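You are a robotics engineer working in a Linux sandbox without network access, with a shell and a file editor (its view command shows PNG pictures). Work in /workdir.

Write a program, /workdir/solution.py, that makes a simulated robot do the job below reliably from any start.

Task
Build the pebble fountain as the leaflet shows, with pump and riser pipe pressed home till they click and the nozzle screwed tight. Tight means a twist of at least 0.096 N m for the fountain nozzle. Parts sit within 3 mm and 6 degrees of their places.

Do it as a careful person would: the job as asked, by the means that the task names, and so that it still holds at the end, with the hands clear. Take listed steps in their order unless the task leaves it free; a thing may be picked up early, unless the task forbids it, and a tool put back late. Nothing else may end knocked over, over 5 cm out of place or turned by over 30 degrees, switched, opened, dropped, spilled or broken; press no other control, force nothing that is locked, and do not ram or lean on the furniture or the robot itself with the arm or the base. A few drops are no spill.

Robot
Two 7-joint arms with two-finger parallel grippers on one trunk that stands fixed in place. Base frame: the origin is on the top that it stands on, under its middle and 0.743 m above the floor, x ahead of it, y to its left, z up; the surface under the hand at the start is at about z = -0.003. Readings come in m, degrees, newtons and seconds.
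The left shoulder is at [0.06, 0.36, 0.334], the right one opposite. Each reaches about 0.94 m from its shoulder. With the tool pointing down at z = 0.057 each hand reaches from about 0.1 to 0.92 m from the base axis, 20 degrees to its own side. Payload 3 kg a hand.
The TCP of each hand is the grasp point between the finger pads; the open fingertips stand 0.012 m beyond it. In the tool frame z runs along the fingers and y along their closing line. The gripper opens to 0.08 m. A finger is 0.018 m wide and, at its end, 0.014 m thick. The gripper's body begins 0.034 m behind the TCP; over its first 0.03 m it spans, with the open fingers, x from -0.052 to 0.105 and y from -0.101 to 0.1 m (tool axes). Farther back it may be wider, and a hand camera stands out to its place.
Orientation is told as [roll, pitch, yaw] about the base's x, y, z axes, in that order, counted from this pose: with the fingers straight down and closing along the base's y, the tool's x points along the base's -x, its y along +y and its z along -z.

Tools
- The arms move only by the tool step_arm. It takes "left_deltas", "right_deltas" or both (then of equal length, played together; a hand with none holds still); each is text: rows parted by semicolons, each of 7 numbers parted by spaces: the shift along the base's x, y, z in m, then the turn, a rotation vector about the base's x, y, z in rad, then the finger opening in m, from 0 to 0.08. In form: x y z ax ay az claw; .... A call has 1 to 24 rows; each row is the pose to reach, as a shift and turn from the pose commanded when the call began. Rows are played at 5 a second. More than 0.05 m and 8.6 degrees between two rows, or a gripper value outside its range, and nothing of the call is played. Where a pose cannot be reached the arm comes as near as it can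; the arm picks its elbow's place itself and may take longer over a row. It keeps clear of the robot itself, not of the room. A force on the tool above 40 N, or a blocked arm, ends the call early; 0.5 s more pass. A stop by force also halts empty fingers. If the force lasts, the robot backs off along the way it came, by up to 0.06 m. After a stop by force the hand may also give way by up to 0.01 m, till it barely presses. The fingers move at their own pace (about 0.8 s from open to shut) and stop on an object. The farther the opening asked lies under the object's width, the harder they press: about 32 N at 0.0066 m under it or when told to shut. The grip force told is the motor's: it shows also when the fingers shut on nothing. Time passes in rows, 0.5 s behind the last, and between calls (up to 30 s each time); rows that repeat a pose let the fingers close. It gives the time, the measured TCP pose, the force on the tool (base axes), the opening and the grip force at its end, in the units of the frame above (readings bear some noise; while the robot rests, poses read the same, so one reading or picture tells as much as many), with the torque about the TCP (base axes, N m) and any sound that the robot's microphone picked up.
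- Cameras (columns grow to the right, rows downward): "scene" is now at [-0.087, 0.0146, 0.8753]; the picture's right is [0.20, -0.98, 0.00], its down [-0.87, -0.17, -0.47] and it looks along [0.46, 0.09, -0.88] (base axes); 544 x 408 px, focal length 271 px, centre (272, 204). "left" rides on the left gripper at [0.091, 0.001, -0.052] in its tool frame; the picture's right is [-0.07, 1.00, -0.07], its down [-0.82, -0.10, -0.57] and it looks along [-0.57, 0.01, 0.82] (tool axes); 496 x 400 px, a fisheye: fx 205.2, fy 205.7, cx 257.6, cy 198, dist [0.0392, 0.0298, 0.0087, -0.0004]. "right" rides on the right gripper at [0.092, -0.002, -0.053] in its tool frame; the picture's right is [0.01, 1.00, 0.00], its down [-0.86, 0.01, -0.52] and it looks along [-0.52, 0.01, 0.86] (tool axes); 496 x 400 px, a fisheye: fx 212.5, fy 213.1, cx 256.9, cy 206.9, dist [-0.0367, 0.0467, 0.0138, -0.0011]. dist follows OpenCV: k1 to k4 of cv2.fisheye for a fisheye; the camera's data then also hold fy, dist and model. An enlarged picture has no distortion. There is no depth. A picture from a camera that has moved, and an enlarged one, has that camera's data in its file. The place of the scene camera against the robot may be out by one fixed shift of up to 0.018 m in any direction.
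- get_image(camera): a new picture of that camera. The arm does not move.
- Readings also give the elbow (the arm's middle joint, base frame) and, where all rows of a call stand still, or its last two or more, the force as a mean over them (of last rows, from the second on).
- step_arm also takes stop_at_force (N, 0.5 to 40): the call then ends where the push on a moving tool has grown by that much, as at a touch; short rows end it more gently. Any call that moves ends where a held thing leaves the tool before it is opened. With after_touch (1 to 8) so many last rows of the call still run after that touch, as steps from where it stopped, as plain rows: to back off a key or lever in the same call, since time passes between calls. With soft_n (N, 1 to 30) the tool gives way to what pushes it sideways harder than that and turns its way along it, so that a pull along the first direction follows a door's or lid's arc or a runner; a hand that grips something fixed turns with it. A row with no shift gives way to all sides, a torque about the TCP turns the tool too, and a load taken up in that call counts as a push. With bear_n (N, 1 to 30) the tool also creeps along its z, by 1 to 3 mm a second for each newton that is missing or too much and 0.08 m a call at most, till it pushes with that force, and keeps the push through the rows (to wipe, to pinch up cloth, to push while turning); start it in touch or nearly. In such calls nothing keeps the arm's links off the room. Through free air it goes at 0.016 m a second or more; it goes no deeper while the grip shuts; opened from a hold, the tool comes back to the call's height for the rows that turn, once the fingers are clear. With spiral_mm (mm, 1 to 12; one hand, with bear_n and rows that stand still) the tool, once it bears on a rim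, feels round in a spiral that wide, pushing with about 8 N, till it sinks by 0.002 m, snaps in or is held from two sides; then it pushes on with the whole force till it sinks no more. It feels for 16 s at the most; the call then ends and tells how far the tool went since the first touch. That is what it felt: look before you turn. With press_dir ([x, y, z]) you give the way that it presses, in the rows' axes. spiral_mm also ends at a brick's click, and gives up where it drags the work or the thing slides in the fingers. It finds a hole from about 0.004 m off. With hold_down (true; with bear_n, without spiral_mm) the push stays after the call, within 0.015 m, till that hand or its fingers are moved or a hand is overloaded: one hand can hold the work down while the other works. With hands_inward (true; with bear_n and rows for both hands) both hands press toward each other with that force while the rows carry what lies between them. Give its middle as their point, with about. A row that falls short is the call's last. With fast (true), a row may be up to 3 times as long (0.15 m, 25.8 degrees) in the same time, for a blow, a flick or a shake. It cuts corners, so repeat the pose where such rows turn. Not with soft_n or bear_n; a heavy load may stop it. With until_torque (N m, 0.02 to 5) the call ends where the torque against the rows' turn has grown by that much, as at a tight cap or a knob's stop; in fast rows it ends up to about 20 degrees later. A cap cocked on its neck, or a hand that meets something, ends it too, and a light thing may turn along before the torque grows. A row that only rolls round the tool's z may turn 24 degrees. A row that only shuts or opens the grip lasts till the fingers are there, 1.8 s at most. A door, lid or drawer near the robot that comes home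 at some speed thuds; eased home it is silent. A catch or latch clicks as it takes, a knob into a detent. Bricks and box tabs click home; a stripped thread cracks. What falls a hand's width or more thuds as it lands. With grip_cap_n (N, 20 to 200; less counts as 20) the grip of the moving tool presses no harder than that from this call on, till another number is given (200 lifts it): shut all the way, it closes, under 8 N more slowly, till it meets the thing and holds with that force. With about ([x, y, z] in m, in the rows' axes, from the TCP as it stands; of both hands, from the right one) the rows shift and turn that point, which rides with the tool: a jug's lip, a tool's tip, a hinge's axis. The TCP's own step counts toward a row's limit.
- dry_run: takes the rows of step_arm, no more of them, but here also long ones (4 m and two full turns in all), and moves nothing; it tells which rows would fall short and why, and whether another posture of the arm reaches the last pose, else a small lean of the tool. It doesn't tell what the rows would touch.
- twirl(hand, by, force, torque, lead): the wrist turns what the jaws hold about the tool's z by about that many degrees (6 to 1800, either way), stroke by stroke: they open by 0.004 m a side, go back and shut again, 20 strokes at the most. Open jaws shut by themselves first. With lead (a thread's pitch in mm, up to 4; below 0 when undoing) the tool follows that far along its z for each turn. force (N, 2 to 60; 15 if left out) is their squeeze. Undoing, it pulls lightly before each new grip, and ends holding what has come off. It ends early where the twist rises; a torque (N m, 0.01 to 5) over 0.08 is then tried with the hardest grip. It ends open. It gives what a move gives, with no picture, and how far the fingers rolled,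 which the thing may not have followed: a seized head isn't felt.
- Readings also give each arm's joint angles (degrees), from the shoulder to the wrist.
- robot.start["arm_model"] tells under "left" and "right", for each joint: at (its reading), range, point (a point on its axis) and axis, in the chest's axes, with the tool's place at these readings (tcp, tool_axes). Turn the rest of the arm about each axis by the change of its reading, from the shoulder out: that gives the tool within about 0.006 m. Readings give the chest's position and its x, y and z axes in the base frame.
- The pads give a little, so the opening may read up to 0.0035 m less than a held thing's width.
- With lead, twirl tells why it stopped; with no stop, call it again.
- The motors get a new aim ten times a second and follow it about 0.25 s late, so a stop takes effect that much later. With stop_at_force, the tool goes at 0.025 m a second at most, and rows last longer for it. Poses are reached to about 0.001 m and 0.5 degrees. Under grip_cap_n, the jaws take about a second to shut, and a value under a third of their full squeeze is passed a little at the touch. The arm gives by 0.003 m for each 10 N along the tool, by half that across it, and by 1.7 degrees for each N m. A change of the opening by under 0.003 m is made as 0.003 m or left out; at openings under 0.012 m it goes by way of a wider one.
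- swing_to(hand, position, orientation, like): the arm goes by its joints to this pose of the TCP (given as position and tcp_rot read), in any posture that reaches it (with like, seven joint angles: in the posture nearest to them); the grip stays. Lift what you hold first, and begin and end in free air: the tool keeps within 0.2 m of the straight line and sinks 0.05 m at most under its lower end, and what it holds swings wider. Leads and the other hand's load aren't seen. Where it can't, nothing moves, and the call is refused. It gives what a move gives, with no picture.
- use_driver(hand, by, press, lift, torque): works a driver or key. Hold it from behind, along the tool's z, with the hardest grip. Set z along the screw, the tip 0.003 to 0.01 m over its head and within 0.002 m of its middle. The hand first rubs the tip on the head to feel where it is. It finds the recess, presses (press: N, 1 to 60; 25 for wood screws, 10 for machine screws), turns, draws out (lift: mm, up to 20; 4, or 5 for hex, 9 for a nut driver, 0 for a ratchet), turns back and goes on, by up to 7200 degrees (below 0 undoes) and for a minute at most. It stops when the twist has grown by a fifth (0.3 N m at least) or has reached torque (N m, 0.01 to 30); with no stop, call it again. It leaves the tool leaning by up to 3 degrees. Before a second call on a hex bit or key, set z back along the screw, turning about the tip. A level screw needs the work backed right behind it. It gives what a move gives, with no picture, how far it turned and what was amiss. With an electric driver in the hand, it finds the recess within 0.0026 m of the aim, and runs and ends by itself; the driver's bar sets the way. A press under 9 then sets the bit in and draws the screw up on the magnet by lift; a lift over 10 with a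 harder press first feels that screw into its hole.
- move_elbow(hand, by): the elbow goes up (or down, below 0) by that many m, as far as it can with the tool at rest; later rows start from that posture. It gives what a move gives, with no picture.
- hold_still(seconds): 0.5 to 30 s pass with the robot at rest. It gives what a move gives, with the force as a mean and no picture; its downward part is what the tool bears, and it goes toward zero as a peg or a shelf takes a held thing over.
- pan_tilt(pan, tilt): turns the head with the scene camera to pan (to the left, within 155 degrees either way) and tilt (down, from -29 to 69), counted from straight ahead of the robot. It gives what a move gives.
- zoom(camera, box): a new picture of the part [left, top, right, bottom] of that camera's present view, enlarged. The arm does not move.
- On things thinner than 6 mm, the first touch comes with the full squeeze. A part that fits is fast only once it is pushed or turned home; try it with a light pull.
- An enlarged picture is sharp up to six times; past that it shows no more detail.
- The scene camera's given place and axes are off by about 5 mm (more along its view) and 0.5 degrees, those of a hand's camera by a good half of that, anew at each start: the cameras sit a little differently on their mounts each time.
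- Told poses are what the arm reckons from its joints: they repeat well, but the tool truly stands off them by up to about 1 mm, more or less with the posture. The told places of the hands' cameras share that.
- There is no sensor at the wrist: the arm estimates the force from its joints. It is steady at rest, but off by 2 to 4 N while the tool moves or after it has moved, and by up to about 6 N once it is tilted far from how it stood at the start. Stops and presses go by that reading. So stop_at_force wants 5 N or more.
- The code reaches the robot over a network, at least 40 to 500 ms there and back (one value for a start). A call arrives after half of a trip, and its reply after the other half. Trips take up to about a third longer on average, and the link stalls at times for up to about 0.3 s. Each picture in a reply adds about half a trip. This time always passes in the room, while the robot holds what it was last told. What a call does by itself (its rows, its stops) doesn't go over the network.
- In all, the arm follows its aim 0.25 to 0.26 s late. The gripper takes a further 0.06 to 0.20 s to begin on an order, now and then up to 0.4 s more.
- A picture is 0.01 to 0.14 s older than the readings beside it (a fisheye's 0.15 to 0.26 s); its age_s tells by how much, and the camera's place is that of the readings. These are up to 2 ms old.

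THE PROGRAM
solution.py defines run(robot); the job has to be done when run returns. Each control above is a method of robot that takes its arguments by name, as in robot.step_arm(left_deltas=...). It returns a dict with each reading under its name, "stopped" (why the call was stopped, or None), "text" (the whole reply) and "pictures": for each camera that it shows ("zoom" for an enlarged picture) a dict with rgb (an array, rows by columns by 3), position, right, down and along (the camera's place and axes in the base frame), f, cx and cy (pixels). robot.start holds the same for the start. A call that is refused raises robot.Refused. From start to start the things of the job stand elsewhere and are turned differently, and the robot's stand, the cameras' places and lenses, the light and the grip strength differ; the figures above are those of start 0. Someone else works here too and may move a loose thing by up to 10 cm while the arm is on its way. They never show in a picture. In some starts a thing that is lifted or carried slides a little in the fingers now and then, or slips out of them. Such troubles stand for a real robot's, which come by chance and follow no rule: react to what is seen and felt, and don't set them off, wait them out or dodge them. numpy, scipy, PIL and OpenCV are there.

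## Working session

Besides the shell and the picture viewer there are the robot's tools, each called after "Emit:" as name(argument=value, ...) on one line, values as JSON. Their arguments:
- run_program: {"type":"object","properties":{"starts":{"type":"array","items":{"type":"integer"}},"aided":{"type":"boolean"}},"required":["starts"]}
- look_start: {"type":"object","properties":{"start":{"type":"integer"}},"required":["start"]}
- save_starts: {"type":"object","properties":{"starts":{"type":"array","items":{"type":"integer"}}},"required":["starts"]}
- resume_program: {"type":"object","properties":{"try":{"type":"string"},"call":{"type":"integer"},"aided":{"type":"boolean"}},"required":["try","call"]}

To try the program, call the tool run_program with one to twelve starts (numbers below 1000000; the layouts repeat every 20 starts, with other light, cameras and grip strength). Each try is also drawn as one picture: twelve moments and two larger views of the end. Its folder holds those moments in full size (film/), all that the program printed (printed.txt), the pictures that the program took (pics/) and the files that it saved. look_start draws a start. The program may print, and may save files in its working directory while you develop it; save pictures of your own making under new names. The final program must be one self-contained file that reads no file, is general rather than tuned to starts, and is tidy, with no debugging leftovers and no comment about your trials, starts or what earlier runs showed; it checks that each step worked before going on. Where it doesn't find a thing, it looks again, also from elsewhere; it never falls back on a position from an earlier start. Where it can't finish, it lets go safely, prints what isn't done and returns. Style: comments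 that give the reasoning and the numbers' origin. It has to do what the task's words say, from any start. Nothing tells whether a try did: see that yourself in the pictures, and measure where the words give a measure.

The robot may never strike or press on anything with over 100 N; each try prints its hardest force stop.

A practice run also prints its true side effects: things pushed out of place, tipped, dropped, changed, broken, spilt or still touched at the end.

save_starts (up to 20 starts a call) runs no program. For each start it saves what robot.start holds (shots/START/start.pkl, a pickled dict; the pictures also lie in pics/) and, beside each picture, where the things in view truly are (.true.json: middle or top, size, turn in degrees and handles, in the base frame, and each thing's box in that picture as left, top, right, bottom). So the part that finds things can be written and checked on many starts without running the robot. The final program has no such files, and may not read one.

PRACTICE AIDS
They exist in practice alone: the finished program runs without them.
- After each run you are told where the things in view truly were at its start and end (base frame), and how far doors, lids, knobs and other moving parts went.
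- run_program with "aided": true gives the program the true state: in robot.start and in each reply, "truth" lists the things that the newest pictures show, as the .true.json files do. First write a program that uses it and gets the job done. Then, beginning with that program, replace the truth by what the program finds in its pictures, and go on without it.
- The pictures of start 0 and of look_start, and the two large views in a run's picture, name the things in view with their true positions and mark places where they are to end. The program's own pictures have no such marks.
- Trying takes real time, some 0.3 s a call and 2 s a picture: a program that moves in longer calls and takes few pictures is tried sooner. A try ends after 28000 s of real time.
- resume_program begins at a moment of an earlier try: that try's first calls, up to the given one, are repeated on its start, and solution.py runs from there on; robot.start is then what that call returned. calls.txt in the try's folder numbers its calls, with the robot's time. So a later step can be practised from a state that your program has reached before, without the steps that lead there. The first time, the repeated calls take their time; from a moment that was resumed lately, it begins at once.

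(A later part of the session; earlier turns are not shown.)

```bash
cd /workdir && wc -l src/*.py dev.py && cat src/80_job.py
```

```text
  195 src/10_kin.py
   98 src/15_body.py
  101 src/20_cam.py
  169 src/30_fit.py
   92 src/40_parts.py
  188 src/50_find.py
  211 src/55_world.py
  245 src/60_plan.py
  177 src/70_arm.py
  404 src/80_job.py
   72 dev.py
 1952 total


# ---------------------------------------------------------------- the job

TRIES = 6
TIGHT = (0.125, 0.125, 0.125, 0.125, 0.11, 0.1)  # N m, call by call; 0.096 is asked, and the pads slip at about 0.19
# Where to try next (mm in the tool's level axes) when a part meets the rim of its seat. The camera
# looks along x, so that is where it judges worst.
PECKS = ((0, 0), (0, 0), (1.2, 0), (-1.2, 0), (0, 1.2), (0, -1.2), (2.4, 0), (-2.4, 0))


def surround(thing, margin):
    """Points round a thing, for an enlarged picture of it."""
    return (skin(thing.boxes(), 0.03)[:, None] + rectangle(margin, margin, 0)).reshape(-1, 3)


def nearest_turn(seat, yaw):
    """The seat's pose, turned as near to `yaw` as the part's symmetry allows."""
    period = seat.kind.period
    return upright(seat.place, yaw + (wrap(yaw_of(seat.T) - yaw, period) if period else 0))


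class Job:
    def __init__(self, robot):
        self.world = World()
        self.rig = Rig(robot, self.world)
        self.arms = self.rig.arms
        self.mat = {}  # its tone, for each camera
        self.calibrated = False

    def planner(self, leave_out=None):
        # Until the cameras are calibrated, the map may be out by 0.03 m.
        return Planner(self.world, self.arms, leave_out, berth=0.01 if self.calibrated else 0.04)

    # ---- getting to know the table

    def raise_arms(self):
        """Fold both arms up before anything is known: straight up and back, over all that a table holds."""
        for arm in self.arms:
            x, y, z = arm.aim[:3, 3]
            arm.glide(pose([min(x, 0.5), y, max(z, 0.42)], arm.aim[:3, :3]), step=0.04)
        for arm in self.arms:
            arm.swing(PARKED)

    def mark_ground(self, camera, pictures, anew=False):
        if anew or camera not in self.mat:
            self.mat[camera] = mat_tone(pictures[0], self.world.table)
        for picture in pictures:
            picture.tints, picture.bare = against(tones(picture), self.mat[camera], MAT_SPREAD)
        return pictures

    def scene_pictures(self):
        self.rig.do("pan_tilt", pan=0, tilt=66)
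        whole = self.rig.picture("scene")
        tiles = [self.rig.picture("scene", whole.frame(rectangle(0.26, 0.24, 0) + [x, y, 0]))
                 for x in (0.17, 0.62) for y in (-0.6, -0.2, 0.2, 0.6)]
        return self.mark_ground("scene", [whole] + tiles, anew=True)

    def look_at(self, arm, planner, point, distance, lean, yaws=YAWS[::2]):
        """Point a hand's camera at something from about that far; tells whether it could."""
        tools = [pose(rotation=tool_axes(yaw, lean)) for yaw in yaws]
        stations = [planner.station(arm, shifted(T, point - apply(T @ arm.lens.bracket, distance * UP)), 0) for T in tools]
        for station in sorted(filter(None, stations), key=lambda station: station.strain + 30 * station.rise)[:3]:
            try:
                arm.visit(planner, station)
                return True
            except Trouble:
                continue
        return False

    def calibrate(self, arm):
        """Find a camera's true mount, and with it the basin, the table's height and the kit's size.

        The fingertips tell how the camera is shifted; views of the basin from all round, how it is turned."""
        world, planner, pictures = self.world, self.planner(), []
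        if not self.look_at(arm, planner, world.basin.place, 0.3, 35):
            raise Trouble(f"the {arm.hand} hand cannot look at the basin")
        tips = [arm.picture(apply(arm.tool, slab(0.014, 0.012, -0.008, 0.018, y=y))) for y in (-0.043, 0.043)]
        Fit(fingertips(arm.width), tips, arm.tool, 1, doubt(mount=(3, 0.05)), 4)
        world.mounts[arm.hand] = tips[0].mount
        basin = world.spot_basin(self.mark_ground(arm.hand, [arm.picture()]), BASIN_SCALES)
        for view in range(4):
            if view == 0 or self.look_at(arm, planner, basin.place, 0.22, 0, 120 * view + np.arange(-30, 31, 15)):
                pictures += [arm.picture(surround(basin, 0.015)), arm.picture(basin.place + circle(0.07, 0.015))]
        sigma = doubt(across=10, height=5, yaw=3, size=2, mount=(0, 0.2))
        fit = Fit(BASIN.shape, pictures[::2], basin.T, basin.scale, sigma, 8)
        for picture in pictures:
            picture.remount(pictures[0].mount)
        fit = Fit(BASIN.shape + BAYS, pictures, fit.T, fit.scale, sigma, 2)
        if len(pictures) < 4 or fit.support < 0.3:
            raise Trouble("the basin does not look as it should")
        world.mounts[arm.hand] = pictures[0].mount
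        return fit

    def survey(self):
        """Look over the whole table, with the head and with each hand from two places that vary."""
        world = self.world
        if world.basin:
            planner = self.planner()
            for arm in self.arms:
                arm.park(planner)
        pictures = self.scene_pictures()
        if not self.calibrated:
            world.map_clutter(pictures[:1])
            world.basin = world.spot_basin(pictures[:1], BASIN_SCALES)
            world.map_clutter(pictures[:1])
            a, b = (self.calibrate(arm) for arm in self.arms)
            world.basin = Thing(BASIN, upright((a.T + b.T)[:3, 3] / 2, yaw_of(a.T + b.T)), (a.scale + b.scale) / 2)
            world.line_up_scene(pictures)
            self.calibrated = True
        planner = self.planner()
        for arm, spot in product(self.arms[::-1], ([0.45, 0.2], [0.3, 0.58])):
            x, y = spot + self.rig.random.uniform(-0.05, 0.05, 2)
            below = np.array([x, np.copysign(y, arm.stand[0, 1]), 0])
            if self.look_at(arm, planner, below, 0.5, 35):
                pictures += self.mark_ground(arm.hand, [arm.picture(), arm.picture(below + circle(0.25, 0))], anew=True)
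        world.take_stock(pictures)

    def check_neighbours(self, arm):
        """Bare mat where a thing near the hand should be means that the map is out of date."""
        picture = self.mark_ground(arm.hand, [arm.picture()])[0]
        for thing in self.world.loose + [self.world.basin]:
            body = thing.solids()[0]
            core = (body + body.mean(0)) / 2
            if np.linalg.norm(thing.place - arm.aim[:3, 3]) < 0.3:
                if np.mean(picture.marked(core, picture.bare) & picture.shows(core)) > 0.5:
                    raise Trouble(f"the {thing.kind.name} is no longer where it was")

    # ---- taking a part

    def plan(self, seat, parts):
        """The best next move toward filling a seat with one of these parts, and whether it does so."""
        planners = [self.planner(leave_out=part) for part in parts]
        for way in (Planner.fitting, Planner.staging):
            moves = [move for move in (way(*pair, seat) for pair in zip(planners, parts)) if move]
            if moves:
                return min(moves, key=lambda move: move.cost + 10 * (move.part.quality < SURE)), way is Planner.fitting
        raise Trouble(f"no {seat.kind.name} " + ("can be reached" if parts else "is to be seen"))

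    def examine(self, arm, part):
        """Settle from close by that the part is what it seemed, and just how it lies."""
        self.check_neighbours(arm)
        kind = part.kind
        picture = arm.picture(surround(part, 0.015), [self.world.basin] + self.world.built())
        guess = match_near(kind.shape, part, picture, 12, 8 * bool(kind.period))
        fit = best_fit(kind, [picture], [guess], part.scale, doubt(across=3, height=0.5, yaw=3 * bool(kind.period)), 2)
        if fit.support < 0.3:
            self.world.mistaken.append(part)
            raise Trouble(f"what looked like the {kind.name} is something else")
        part.T, part.quality = pose([*fit.T[:2, 3], part.place[2]], fit.T[:3, :3]), CLOSE_UP

    def take(self, move, planner):
        """Come down on a part, shut the fingers, see how it lies between them, and lift it."""
        arm, part, grip = move.arm, move.part, move.take.tool
        kind = part.kind
        arm.opening = opening_for(part, grip)
        arm.move(shifted(grip, move.take.rise * UP))
        tips = apply(grip, rectangle(FINGER_HALF_WIDTH, 0, FINGER_TIP))[:, 2].min()
        arm.move(shifted(grip, (part.top - tips + 0.012) * UP))
        if not arm.glide(grip, 0.003, stop_at_force=TOUCH) and arm.aim[2, 3] > grip[2, 3] + 0.003:
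            arm.failures.append(grip)
            raise Trouble(f"the fingers met something beside the {kind.name}")
        arm.jaws(0)
        narrowest = min(width_across(part, grip_on(part, yaw, 0)) for yaw in (0, 90))
        if not narrowest - 0.004 < arm.width < width_across(part, grip) + 0.002:
            arm.jaws(opening_for(part, grip))
            raise Trouble(f"the fingers did not close on the {kind.name}")
        # The jaws centre the part, and turn one that lay askew.
        picture, turned = arm.picture(surround(part, 0.006)), bool(kind.period)
        askew = abs(wrap(yaw_of(grip) - yaw_of(part.T), kind.grip_period))
        guess = match_near(kind.shape, part, picture, 3 + askew / 10, round(askew) * turned)
        fit = Fit(kind.shape, [picture], guess, part.scale, doubt(2, 0.1, kind is PIPE, 2 * turned, size=1), 2)
        arm.held = Thing(kind, inverse(arm.tool) @ fit.T, fit.scale, fit.support)
        self.world.loose.remove(part)
        arm.move(shifted(arm.aim, 0.04 * UP), step=0.01)
        arm.withdraw(planner)

    def check_hold(self, arm):
        """See whether the part still lies in the fingers as it did; if it has slid, measure it anew."""
        part, kind = arm.part(arm.tool), arm.held.kind
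        if arm.width < 0.004:
            raise Trouble(f"the {kind.name} slipped out of the fingers")
        picture = arm.picture(surround(part, 0.006))
        fit = Fit(kind.shape, [picture], part.T, part.scale, doubt(1, 0, kind is PIPE, bool(kind.period)), 1)
        if abs(fit.moved[:2]).max() > 0.5 or fit.support < 0.6 * arm.held.quality:
            fit = Fit(kind.shape, [picture], part.T, part.scale, doubt(3, 3, 2, 2 * bool(kind.period)), 4)
            if fit.support < 0.25:
                raise Trouble(f"the {kind.name} has shifted in the fingers")
        arm.held.T = inverse(arm.tool) @ fit.T

    def lower(self, arm, tool, slowly_from):
        """Go straight down to a pose, the last stretch slowly, unless the load meets something first."""
        return (arm.glide(shifted(tool, slowly_from * UP), 0.005, stop_at_force=TOUCH)
                and arm.glide(tool, CREEP, stop_at_force=TOUCH))

    def let_go(self, arm):
        part = arm.part(arm.tool)
        arm.held = None
        arm.jaws(min(WIDEST, max(arm.width + 2 * PLAY, 0.028)))
        return part

    def lay_down(self, arm, goals):
        """Set the held part on the table in one of these poses."""
        planner, opening = self.planner(), arm.width + 2 * PLAY
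        stations = (planner.delivery(arm, goal @ inverse(arm.held.T), opening, arm.load, 0.004) for goal in goals)
        station = min(islice(filter(None, stations), 12), key=lambda station: station.strain, default=None)
        if not station:
            raise Trouble(f"there is no place to put the {arm.held.kind.name} down")
        arm.visit(planner, station)
        arm.move(shifted(station.tool, 0.025 * UP))
        self.lower(arm, shifted(station.tool, -0.002 * UP), 0.01)
        part = self.let_go(arm)
        self.world.loose.append(Thing(part.kind, upright([*part.place[:2], self.world.table], yaw_of(part.T)),
                                      self.world.scale, SURE + 0.01))
        arm.move(shifted(arm.aim, 0.05 * UP), step=0.01)

    # ---- fitting it

    def landmark(self, seat):
        """The thing that a part goes onto, its edges that show where, and the mouth of the seat."""
        world = self.world
        under = [thing for thing in world.built() if np.linalg.norm((thing.place - seat.place)[:2]) < 0.01]
        if under:
            thing = max(under, key=lambda thing: thing.top)
            return thing, PIPE_TIP if thing.kind is PIPE else thing.kind.shape, thing.top
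        if seat.kind is CUP:
            return next(thing for thing in world.built() if thing.kind is DECK), DECK.shape, seat.place[2] + 0.004
        return world.basin, BAYS, seat.place[2] + 0.008

    def measure_seat(self, arm, planner, seat):
        """Where the seat is for this hand: seen past the held part from two sides, in the posture that will fit it."""
        thing, shape, mouth = self.landmark(seat)
        others = [other for other in self.world.built() if not np.allclose(other.T, thing.T)]
        above = shifted(nearest_turn(seat, yaw_of(arm.part(arm.aim).T)) @ inverse(arm.held.T),
                        (planner.limits(seat)["clearance"] + 0.015) * UP)
        spot = np.r_[seat.place[:2], mouth]
        views = []
        for offset in np.concatenate([circle(r, 0, 12) for r in (0.03, 0.045, 0.06, 0.08, 0.1)]):
            tool = shifted(above, offset)
            view = arm.view_from(tool)
            view.screens += arm.part(tool).boxes()
            shown = view.shows(spot + circle(0.012 if thing.kind is PIPE else 0.028, 0, 24)).mean()
            if planner.lift_needed(shifted(tool, -0.01 * UP), arm.width) == 0 and planner.passes(arm.part(tool)):
                views.append((shown - 3 * np.linalg.norm(offset), offset))
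        pair = max(combinations(views, 2), default=[(0, 0 * UP)],
                   key=lambda pair: pair[0][0] + pair[1][0] + min(0.6, 10 * np.linalg.norm(pair[0][1] - pair[1][1])))
        pictures = []
        for _, offset in pair:
            arm.move(shifted(above, offset))
            radius = {PIPE: 0.02, BASIN: 0.06, DECK: 0.075}.get(thing.kind, 0.04)
            pictures.append(arm.picture(spot + circle(radius, 0), others + [arm.part(arm.tool)]))
        guesses = [thing.T, match_near(shape, thing, pictures[0], 6)]
        sigma = doubt(across=3, height=1, yaw=2 * (thing.kind is BASIN))
        fit = max((Fit(shape, pictures, T, thing.scale, sigma, 1.5) for T in guesses), key=lambda fit: fit.closeness)
        if fit.support < 0.25:
            raise Trouble(f"the seat of the {seat.kind.name} is not where it was")
        correction = fit.T @ inverse(thing.T)
        return seat.at(correction @ seat.T), apply(correction, spot)[2]

    def insert(self, arm, seat):
        """Bring the held part down into its seat, or onto the pipe as far as the hand can follow."""
        kind, planner, opening = seat.kind, self.planner(), arm.width + 2 * PLAY
        limits = planner.limits(seat)
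        limits["most_drop"] += 0.004
        stations = (planner.delivery(arm, T @ inverse(arm.held.T), opening, arm.load, **limits)
                    for T in equivalents(seat))
        station = min(filter(None, stations), key=lambda station: station.strain, default=None)
        if not station:
            raise Trouble(f"the {kind.name} cannot be fitted as it is held")
        arm.visit(planner, station)
        for peck in PECKS:
            self.check_hold(arm)
            found, mouth = self.measure_seat(arm, planner, seat)
            yaw = yaw_of(arm.part(arm.aim).T)
            home = nearest_turn(found, yaw) @ inverse(arm.held.T)
            home = shifted(home, turn(UP, yaw_of(home)) @ [*peck, 0] / 1000)
            depth = mouth - found.place[2]
            if kind is NOZZLE:
                short = depth - NOZZLE_START
            elif kind.drop:
                short = planner.lift_needed(nearest_turn(seat, yaw) @ inverse(arm.held.T), opening)
            else:
                short = 0.0
            arm.move(shifted(home, (arm.aim - home)[2, 3] * UP))
            arm.move(shifted(home, (depth + 0.004) * UP), step=0.015)
            end = short - 0.0015 * (not kind.drop)
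            if arm.glide(shifted(home, max(end, depth - 0.014) * UP), CREEP, stop_at_force=TOUCH):
                arm.glide(shifted(home, end * UP), 0.004, stop_at_force=TOUCH)
            left = (arm.tool - home)[2, 3]
            print(f"  in {kind.name}: left {1000 * left:.1f} short {1000 * short:.1f} depth {1000 * depth:.1f} off {1000 * (found.place - seat.place)} err {1000 * (arm.tool - home)[:2, 3]}", file=LOG)  #DEV
            if left < short + min(0.004, 0.55 * (depth - short)):
                return
            arm.move(shifted(arm.aim, (depth - left + 0.012) * UP), step=0.005)
            arm.move(shifted(arm.aim, (limits["clearance"] - depth + 0.005) * UP))
            arm.swing_to(arm.aim, arm.q)  # after a stop, only this makes `aim` exact again
        raise Trouble(f"the {kind.name} does not go into its seat")

    def press_home(self, arm, clicks_before):
        for force in (20, 30, 30):  # push fits take up to 25 N
            if self.rig.clicks == clicks_before:
                arm.press(force)
        arm.glide(shifted(arm.aim, max(0, (arm.tool - arm.aim)[2, 3]) * UP), 0.003)
        if self.rig.clicks == clicks_before:
            raise Trouble(f"the {arm.held.kind.name} did not click")

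    def tighten(self, seat):
        """Screw the nozzle down from above until the twist is reached."""
        planner = self.planner()
        _, _, mouth = self.landmark(seat)
        nozzle = seat.at(upright([*seat.place[:2], mouth - NOZZLE_START]))
        choices = [(planner.station(arm, grip_on(nozzle, yaw, 0), 0.03), arm) for arm in self.arms for yaw in YAWS[::2]]
        station, arm = min((pair for pair in choices if pair[0]), key=lambda pair: pair[0].strain)
        arm.opening = opening_for(nozzle, station.tool)
        arm.visit(planner, station)
        picture = arm.picture(surround(nozzle, 0.01))
        fit = Fit(NOZZLE.shape, [picture], match_near(NOZZLE.shape, nozzle, picture, 6), nozzle.scale, doubt(3, 1), 2)
        grip = shifted(station.tool, fit.T[:3, 3] - nozzle.place)
        arm.move(shifted(grip, 0.03 * UP))
        arm.glide(grip, 0.003, stop_at_force=TOUCH)
        for torque in TIGHT:
            stopped = self.rig.do("twirl", hand=arm.hand, by=720, force=20, torque=torque, lead=NOZZLE_PITCH)
            arm.aim, arm.opening = arm.tool, arm.width
            if stopped:
                break
        sunk = (grip - arm.aim)[2, 3]
        arm.move(shifted(arm.aim, 0.04 * UP), step=0.01)
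        if "torque asked" not in str(stopped) or sunk < 0.003:
            raise Trouble(f"the nozzle is not tight: {stopped}")

    def check_seated(self, arm, seat):
        picture = arm.picture(surround(seat, 0.01), [t for t in self.world.built() if t.kind in (PIPE, CUP)])
        fit = Fit(seat.kind.shape, [picture], seat.T, seat.scale, doubt(2, 1, yaw=5 * bool(seat.kind.period)), 3)
        return fit

    def fill(self, step):
        """Do one step of the leaflet."""
        world = self.world
        seat = world.seated(step)
        parts = [part for part in world.loose if part.kind is seat.kind]
        for _ in range(8):
            move, direct = self.plan(seat, parts)
            arm, part, planner = move.arm, move.part, self.planner(leave_out=move.part)
            parts = [part]
            if part.quality < CLOSE_UP or not np.allclose(arm.aim, shifted(move.take.tool, move.take.rise * UP), atol=[0.15] * 3 + [0.025]):
                arm.opening = WIDEST
                arm.visit(planner, move.take)
                self.examine(arm, part)
                continue
            self.take(move, planner)
            if direct:
                break
            self.lay_down(arm, equivalents(part.at(move.goal)))
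            parts = world.loose[-1:]
        else:
            raise Trouble(f"no hand gets a good hold of the {seat.kind.name}")
        clicks = self.rig.clicks
        self.insert(arm, seat)
        if seat.kind in (PUMP, PIPE):
            self.press_home(arm, clicks)
        self.let_go(arm)
        arm.move(shifted(arm.aim, 0.05 * UP), step=0.01)
        if seat.kind is NOZZLE:
            self.tighten(seat)
        else:
            self.check_seated(arm, seat)

    def free_hands(self):
        for arm in self.arms:
            if arm.held and arm.width < 0.004:
                arm.held = None
            if arm.held:
                part = arm.part(arm.tool)
                spots = self.planner().free_spots(part)
                self.lay_down(arm, (upright(spot, yaw) for spot in spots for yaw in YAWS[::2]))

    def build(self):
        self.raise_arms()
        surveyed, tries = False, 0
        while self.world.done < len(STEPS):
            try:
                if not surveyed:
                    self.free_hands()
                    self.survey()
                    surveyed = True
                self.fill(STEPS[self.world.done])
                self.world.done, tries = self.world.done + 1, 0
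            except Trouble as trouble:
                print(trouble)
                surveyed, tries = False, tries + 1
                if tries == TRIES:
                    return

    def stand_clear(self):
        self.free_hands()
        for arm in self.arms:
            arm.park(self.planner())


def run(robot):
    job = Job(robot)
    job.build()
    job.stand_clear()
    undone = [step[0].name for step in STEPS[job.world.done:]]
    print("Not done: " + ", ".join(undone) if undone else "The fountain is built.")
```

```bash
cd /workdir && cat src/70_arm.py && cat dev.py && cat build.sh
```

```text
# ---------------------------------------------------------------- moving and looking

TOUCH = 6       # N: the least push that the arms tell from their own noise
CREEP = 0.0015  # m a row; a stop comes 0.25 s late, which at this pace adds only some 6 N


class Arm:
    """One arm. `aim` is the pose last commanded, from which the rows of a move count."""

    def __init__(self, rig, hand):
        self.rig, self.hand = rig, hand
        self.kinematics = Kinematics(rig.readings, hand)
        self.stand = stand_balls(self.kinematics.shoulder)
        self.neighbours = None          # spheres round the post and the other arm, which is parked
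        self.aim, self.opening = self.tool, WIDEST
        self.lens = Picture(rig.readings["pictures"][hand], self.tool)
        self.held = None                # the part in the fingers, in the tool's frame
        self.failures = []              # poses at which something went wrong

    def reading(self, name):
        return self.rig.readings[f"{self.hand}_{name}"]

    @property
    def tool(self):
        turned = Rotation.from_euler("xyz", self.reading("tcp_rot"), degrees=True).as_matrix()
        return pose(self.reading("position"), turned @ FINGERS_DOWN)

    @property
    def q(self):
        return np.array(self.reading("joint angles"))

    @property
    def width(self):
        return self.reading("gripper_width")

    @property
    def load(self):
        return load_balls(self.held, np.eye(4)) if self.held else NO_LOAD

    def part(self, tool):
        return self.held.at(tool @ self.held.T)

    def boxes(self):
        _, upper, fore = arm_balls(self.kinematics, self.q)
        return cubes(np.r_[upper[0], fore[0], self.stand]) + self.hand_boxes(self.tool)

    def hand_boxes(self, tool):
        return [tool @ B for B in PALM + fingers(self.width)]

    def view_from(self, tool):
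        """What the hand's camera would have in view from a pose."""
        view = copy(self.lens)
        view.carrier, view.screens = tool, self.hand_boxes(tool)
        view.remount(self.rig.world.mounts[self.hand])
        return view

    def picture(self, around=None, screens=()):
        """A new picture, enlarged to the points `around` if there are any."""
        box = None if around is None else self.view_from(self.tool).frame(around)
        return self.rig.picture(self.hand, box, self.tool, screens)

    def play(self, poses, **how):
        """Go through some poses, one a row; tells whether the hand got to the last."""
        rows = [[*(T - self.aim)[:3, 3], *rotvec(T[:3, :3] @ self.aim[:3, :3].T), self.opening] for T in poses]
        text = "; ".join(" ".join(f"{value:.5f}" for value in row) for row in rows)
        stopped = self.rig.do("step_arm", **{self.hand + "_deltas": text}, **how)
        arrived = not stopped and np.linalg.norm((poses[-1] - self.tool)[:3, 3]) < 0.006
        self.aim = poses[-1] if arrived else self.tool
        return arrived

    def glide(self, T, step=0.025, rest=0, **how):
        """Go straight to a pose at `step` m a row, then stay for `rest` rows."""
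        shift, twist = (T - self.aim)[:3, 3], rotvec(T[:3, :3] @ self.aim[:3, :3].T)
        count = 1 + int(max(np.linalg.norm(shift) / step, np.linalg.norm(twist) / 0.1))
        poses = [pose(self.aim[:3, 3] + share * shift, from_rotvec(share * twist) @ self.aim[:3, :3])
                 for share in np.arange(1, count + 1) / count] + [T] * rest
        return all(self.play(poses[k:k + 24], **how) for k in range(0, len(poses), 24))

    def move(self, T, **how):
        """A glide through free air. It ends at rest, since pictures are a quarter of a second old."""
        if not self.glide(T, rest=3, **how):
            self.failures.append(T)
            raise Trouble(f"the {self.hand} hand fell short: {self.rig.readings['stopped']}")

    def jaws(self, opening):
        self.opening = opening
        self.play([self.aim] * 6)

    def press(self, force):
        self.play([self.aim] * 10, bear_n=force)
        self.aim = shifted(self.tool, -0.0003 * self.reading("contact_force")[2] * UP)  # the arm gives 0.3 mm/N

    def swing(self, q):
        """Go by the joints, in legs short enough that the tool's path stays nearly straight."""
        path = self.kinematics.forward(np.linspace(self.q, q, 15))[0]
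        places, T = path[:, :3, 3], path[-1]
        bulge = np.linalg.norm(places - np.linspace(places[0], places[-1], 15), axis=1).max()
        if bulge > 0.12 or places[[0, -1], 2].min() - places[:, 2].min() > 0.03:
            self.swing((self.q + q) / 2)
            self.swing(q)
        else:
            self.swing_to(T, q)

    def swing_to(self, T, like):
        angles = Rotation.from_matrix(T[:3, :3] @ FINGERS_DOWN).as_euler("xyz", degrees=True)
        stopped = self.rig.do("swing_to", hand=self.hand, position=T[:3, 3].tolist(), orientation=angles.tolist(),
                              like=like.tolist())
        self.aim = self.tool if stopped else T
        if stopped or abs(self.q - like).max() > 25:
            raise Trouble(f"the {self.hand} arm did not swing as planned: {stopped}")

    def withdraw(self, planner):
        """Rise straight up until the hand is free to swing."""
        rise = planner.rise_needed(self.aim, 0.0, self.load)
        if rise > 0:
            self.glide(shifted(self.aim, rise * UP))

    def travel(self, planner, goals):
        for tries_left in (3, 2, 1, 0):
            self.withdraw(planner)
            try:
                for q in planner.route(self, goals, self.load, self.rig.random, direct=tries_left == 3):
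                    self.swing(q)
                return
            except Trouble:
                if not tries_left:
                    raise

    def park(self, planner):
        if abs(self.q - PARKED).max() > 10:
            self.travel(planner, [PARKED])

    def visit(self, planner, station):
        """Come to rest above a station, with the other arm out of the way."""
        for other in self.rig.arms:
            if other is not self:
                other.park(planner)
        try:
            self.travel(planner, station.postures)
        except Trouble:
            self.failures.append(station.tool)
            raise
        self.move(shifted(station.tool, station.rise * UP))


class Rig:
    """The robot, with its latest readings."""

    def __init__(self, robot, world):
        self.robot, self.world, self.readings = robot, world, robot.start
        self.random = np.random.default_rng(0)
        self.clicks = 0
        self.arms = [Arm(self, hand) for hand in HANDS]
        for arm, other in (self.arms, self.arms[::-1]):
            T, upper, fore = arm_balls(other.kinematics, PARKED)
            arm.neighbours = np.r_[POST_BALLS, other.stand, upper[0], fore[0], hand_balls(T, NO_LOAD)[0]]

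    def do(self, control, **arguments):
        """Call a control; returns why it stopped early, if it did."""
        try:
            self.readings = getattr(self.robot, control)(**arguments)
        except self.robot.Refused as refusal:
            raise Trouble(f"{control} was refused: {refusal}") from None
        self.clicks += any(word in str(self.readings.get("heard")) for word in ("snap", "click"))
        return self.readings["stopped"]

    def picture(self, camera, box=None, carrier=None, screens=()):
        if box is None:
            data = self.robot.get_image(camera=camera)["pictures"][camera]
        else:
            data = self.robot.zoom(camera=camera, box=box)["pictures"]["zoom"]
        body = cubes(POST_BALLS[:-1]) + [B for arm in self.arms for B in arm.boxes()]
        picture = Picture(data, carrier, self.world.mounts[camera], body, box is None)
        picture.screens += [B for thing in screens for B in thing.boxes()]
        return picture


# ======================= development harness (not in the final file)
import pickle,time,sys,os,traceback
np.set_printoptions(suppress=True,precision=2,linewidth=200)
cv2.setNumThreads(1)
LOG=open('log.txt','w',buffering=1)
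KINDS={k.name:k for k in [s[0] for s in STEPS]+[BASIN,BOARD,LEAFLET]}
class Proxy:
    def __init__(s,r): s.r=r;s.n=0;s.start=r.start;s.Refused=r.Refused;s.truth=None
    def __getattr__(s,name):
        def call(**kw):
            s.n+=1
            try: L=getattr(s.r,name)(**kw)
            except s.Refused as e: print(s.n,name,'REFUSED',str(e)[:200],file=LOG);raise
            if name not in('zoom','get_image'):
                h=kw.get('hand') or ('left' if 'left_deltas' in kw else 'right');f=sys._getframe(1);st=[]
                while f and len(st)<7: st.append(f.f_code.co_name);f=f.f_back
                x={k:v for k,v in L.items() if k in('heard','fingers rolled') or 'reach' in k or 'hardest press' in k}
                print(s.n,'%.0f'%L['clock'],'<'.join(a for a in st[2:] if a[0]!='<' and a not in('build','run','fill')),h[0],(np.array(L[h+'_position'])*1000).round(1),'F',L[h+'_contact_force'],'w',L[h+'_gripper_width'],('STOP '+L['stopped'][:70]) if L['stopped'] else '',x or '',file=LOG)
            return L
        return call
def plain(t): return t and (t.kind.name,t.T,t.scale,t.quality)
def unplain(d): return d and Thing(KINDS[d[0]],*d[1:])
def overlay(fit,pic,size=230):
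    k=size/pic.size.max();im=cv2.resize((255*(pic.rgb[:,:,::-1]/255.)**.65).astype(np.uint8),None,fx=k,fy=k,interpolation=cv2.INTER_AREA)
    P=model_edges(fit.shape,fit.T,fit.scale,pic)[0]
    for u in pic.project(P)[pic.shows(P)]: cv2.circle(im,tuple((((u+.5)*k-.5)*16).round().astype(int)),12,(255,0,255),-1,cv2.LINE_AA,4)
    out=np.zeros((size,size,3),np.uint8);out[:im.shape[0],:im.shape[1]]=im[::-1,::-1][:size,:size];return out
_init=Fit.__init__;NF=[0]
def _fit(s,shape,pictures,T,scale,sigma,*a,**k):
    cams=[p.mount for p in pictures]
    _init(s,shape,pictures,T,scale,sigma,*a,**k);f=sys._getframe(1)
    while f.f_code.co_name in('<genexpr>','best_fit'): f=f.f_back
    who=f.f_code.co_name
    if who in('sightings','find_board','find_leaflets','line_up_scene'): return
    NF[0]+=1;d=JOB.world.done;tag='%02d_%03d_%s'%(d,NF[0],who)
    print('  fit',tag,STEPS[min(d,18)][0].name,'sup %.2f clo %.2f seen %.2f'%(s.support,s.closeness,s.seen),'mv',s.moved[sigma>1e-4],'at',(1000*s.T[:3,3]).round(1),'%.1f sc %.3f'%(yaw_of(s.T),s.scale),file=LOG)
    for i,p in enumerate(pictures[-2:]):
        im=overlay(s,p);cv2.putText(im,'%d %s %.2f'%(d,who[:10],s.support),(2,12),0,.4,(0,255,255),1);cv2.imwrite('f%s_%d.jpg'%(tag,i),im)
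    pickle.dump(dict(T0=T,T=s.T,scale0=scale,scale=s.scale,sigma=sigma,kit=JOB.world.scale,support=s.support,tools=[a.tool for a in JOB.arms],pics=[dict({k:v for k,v in p.__dict__.items() if k not in('rgb','tints','bare','robot')},mount=c,rgb=cv2.imencode('.jpg',p.rgb,[1,97,7,0x111111])[1]) for p,c in zip(pictures,cams)]),open('f%s.pkl'%tag,'wb'))
Fit.__init__=_fit
_fill=Job.fill
def fill(s,step):
    W=s.world;R=s.rig.robot
    if W.done>=UNTIL: raise KeyboardInterrupt
    print('== step',W.done,step[0].name,'call',R.n,file=LOG)
    pickle.dump(dict(start={k:v for k,v in R.start.items() if k!='truth'},world={k:v for k,v in W.__dict__.items() if k in('mounts','clutter','bare','done')},one={k:plain(getattr(W,k)) for k in('basin','board')},many={k:[plain(t) for t in getattr(W,k)] for k in('loose','leaflets','mistaken')},mat=s.mat,arms=[(a.aim,a.opening,a.q) for a in s.arms]),open('s%d.pkl'%R.n,'wb'))
    _fill(s,step)
Job.fill=fill
_run=run;_jinit=Job.__init__
def jinit(s,robot):
    global JOB
    JOB=s
    if not RESUME: return _jinit(s,robot)
    D=pickle.load(open('/workdir/runs/%s/s%d.pkl'%RESUME,'rb'));now=robot.start;robot.start=D['start'];robot.n=RESUME[1]
    _jinit(s,robot);W=s.world;W.__dict__.update(D['world']);s.mat=D['mat'];s.calibrated=True
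    s.rig.do('hold_still',seconds=.5)
    for k,v in D['one'].items(): setattr(W,k,unplain(v))
    for k,v in D['many'].items(): setattr(W,k,[unplain(x) for x in v])
    for a,d in zip(s.arms,D['arms']): a.aim,a.opening=d[:2]
    s.raise_arms=lambda:None
    def once(): del s.survey
    s.survey=once
Job.__init__=jinit
def run(robot):
    t=time.time()
    try: _run(Proxy(robot))
    except KeyboardInterrupt: pass
    except Exception: print(traceback.format_exc()[-700:])
    print('steps',JOB.world.done,'calls',JOB.rig.robot.n,'real %.0f cpu %.0f'%(time.time()-t,time.process_time()))
RESUME=None;UNTIL=99
#!/bin/sh
# build.sh final | build.sh ["python lines appended, e.g. RESUME=('029_start60',120);UNTIL=3;TRIES=1"]
cd /workdir
if [ "$1" = final ]; then cat src/*.py | grep -v '#DEV' > solution.py
else (echo "import os;os.environ['OPENBLAS_NUM_THREADS']='1'"; cat src/*.py dev.py; echo "$1") > solution.py; fi
python3 -c "compile(open('solution.py').read(),'s','exec')"
```

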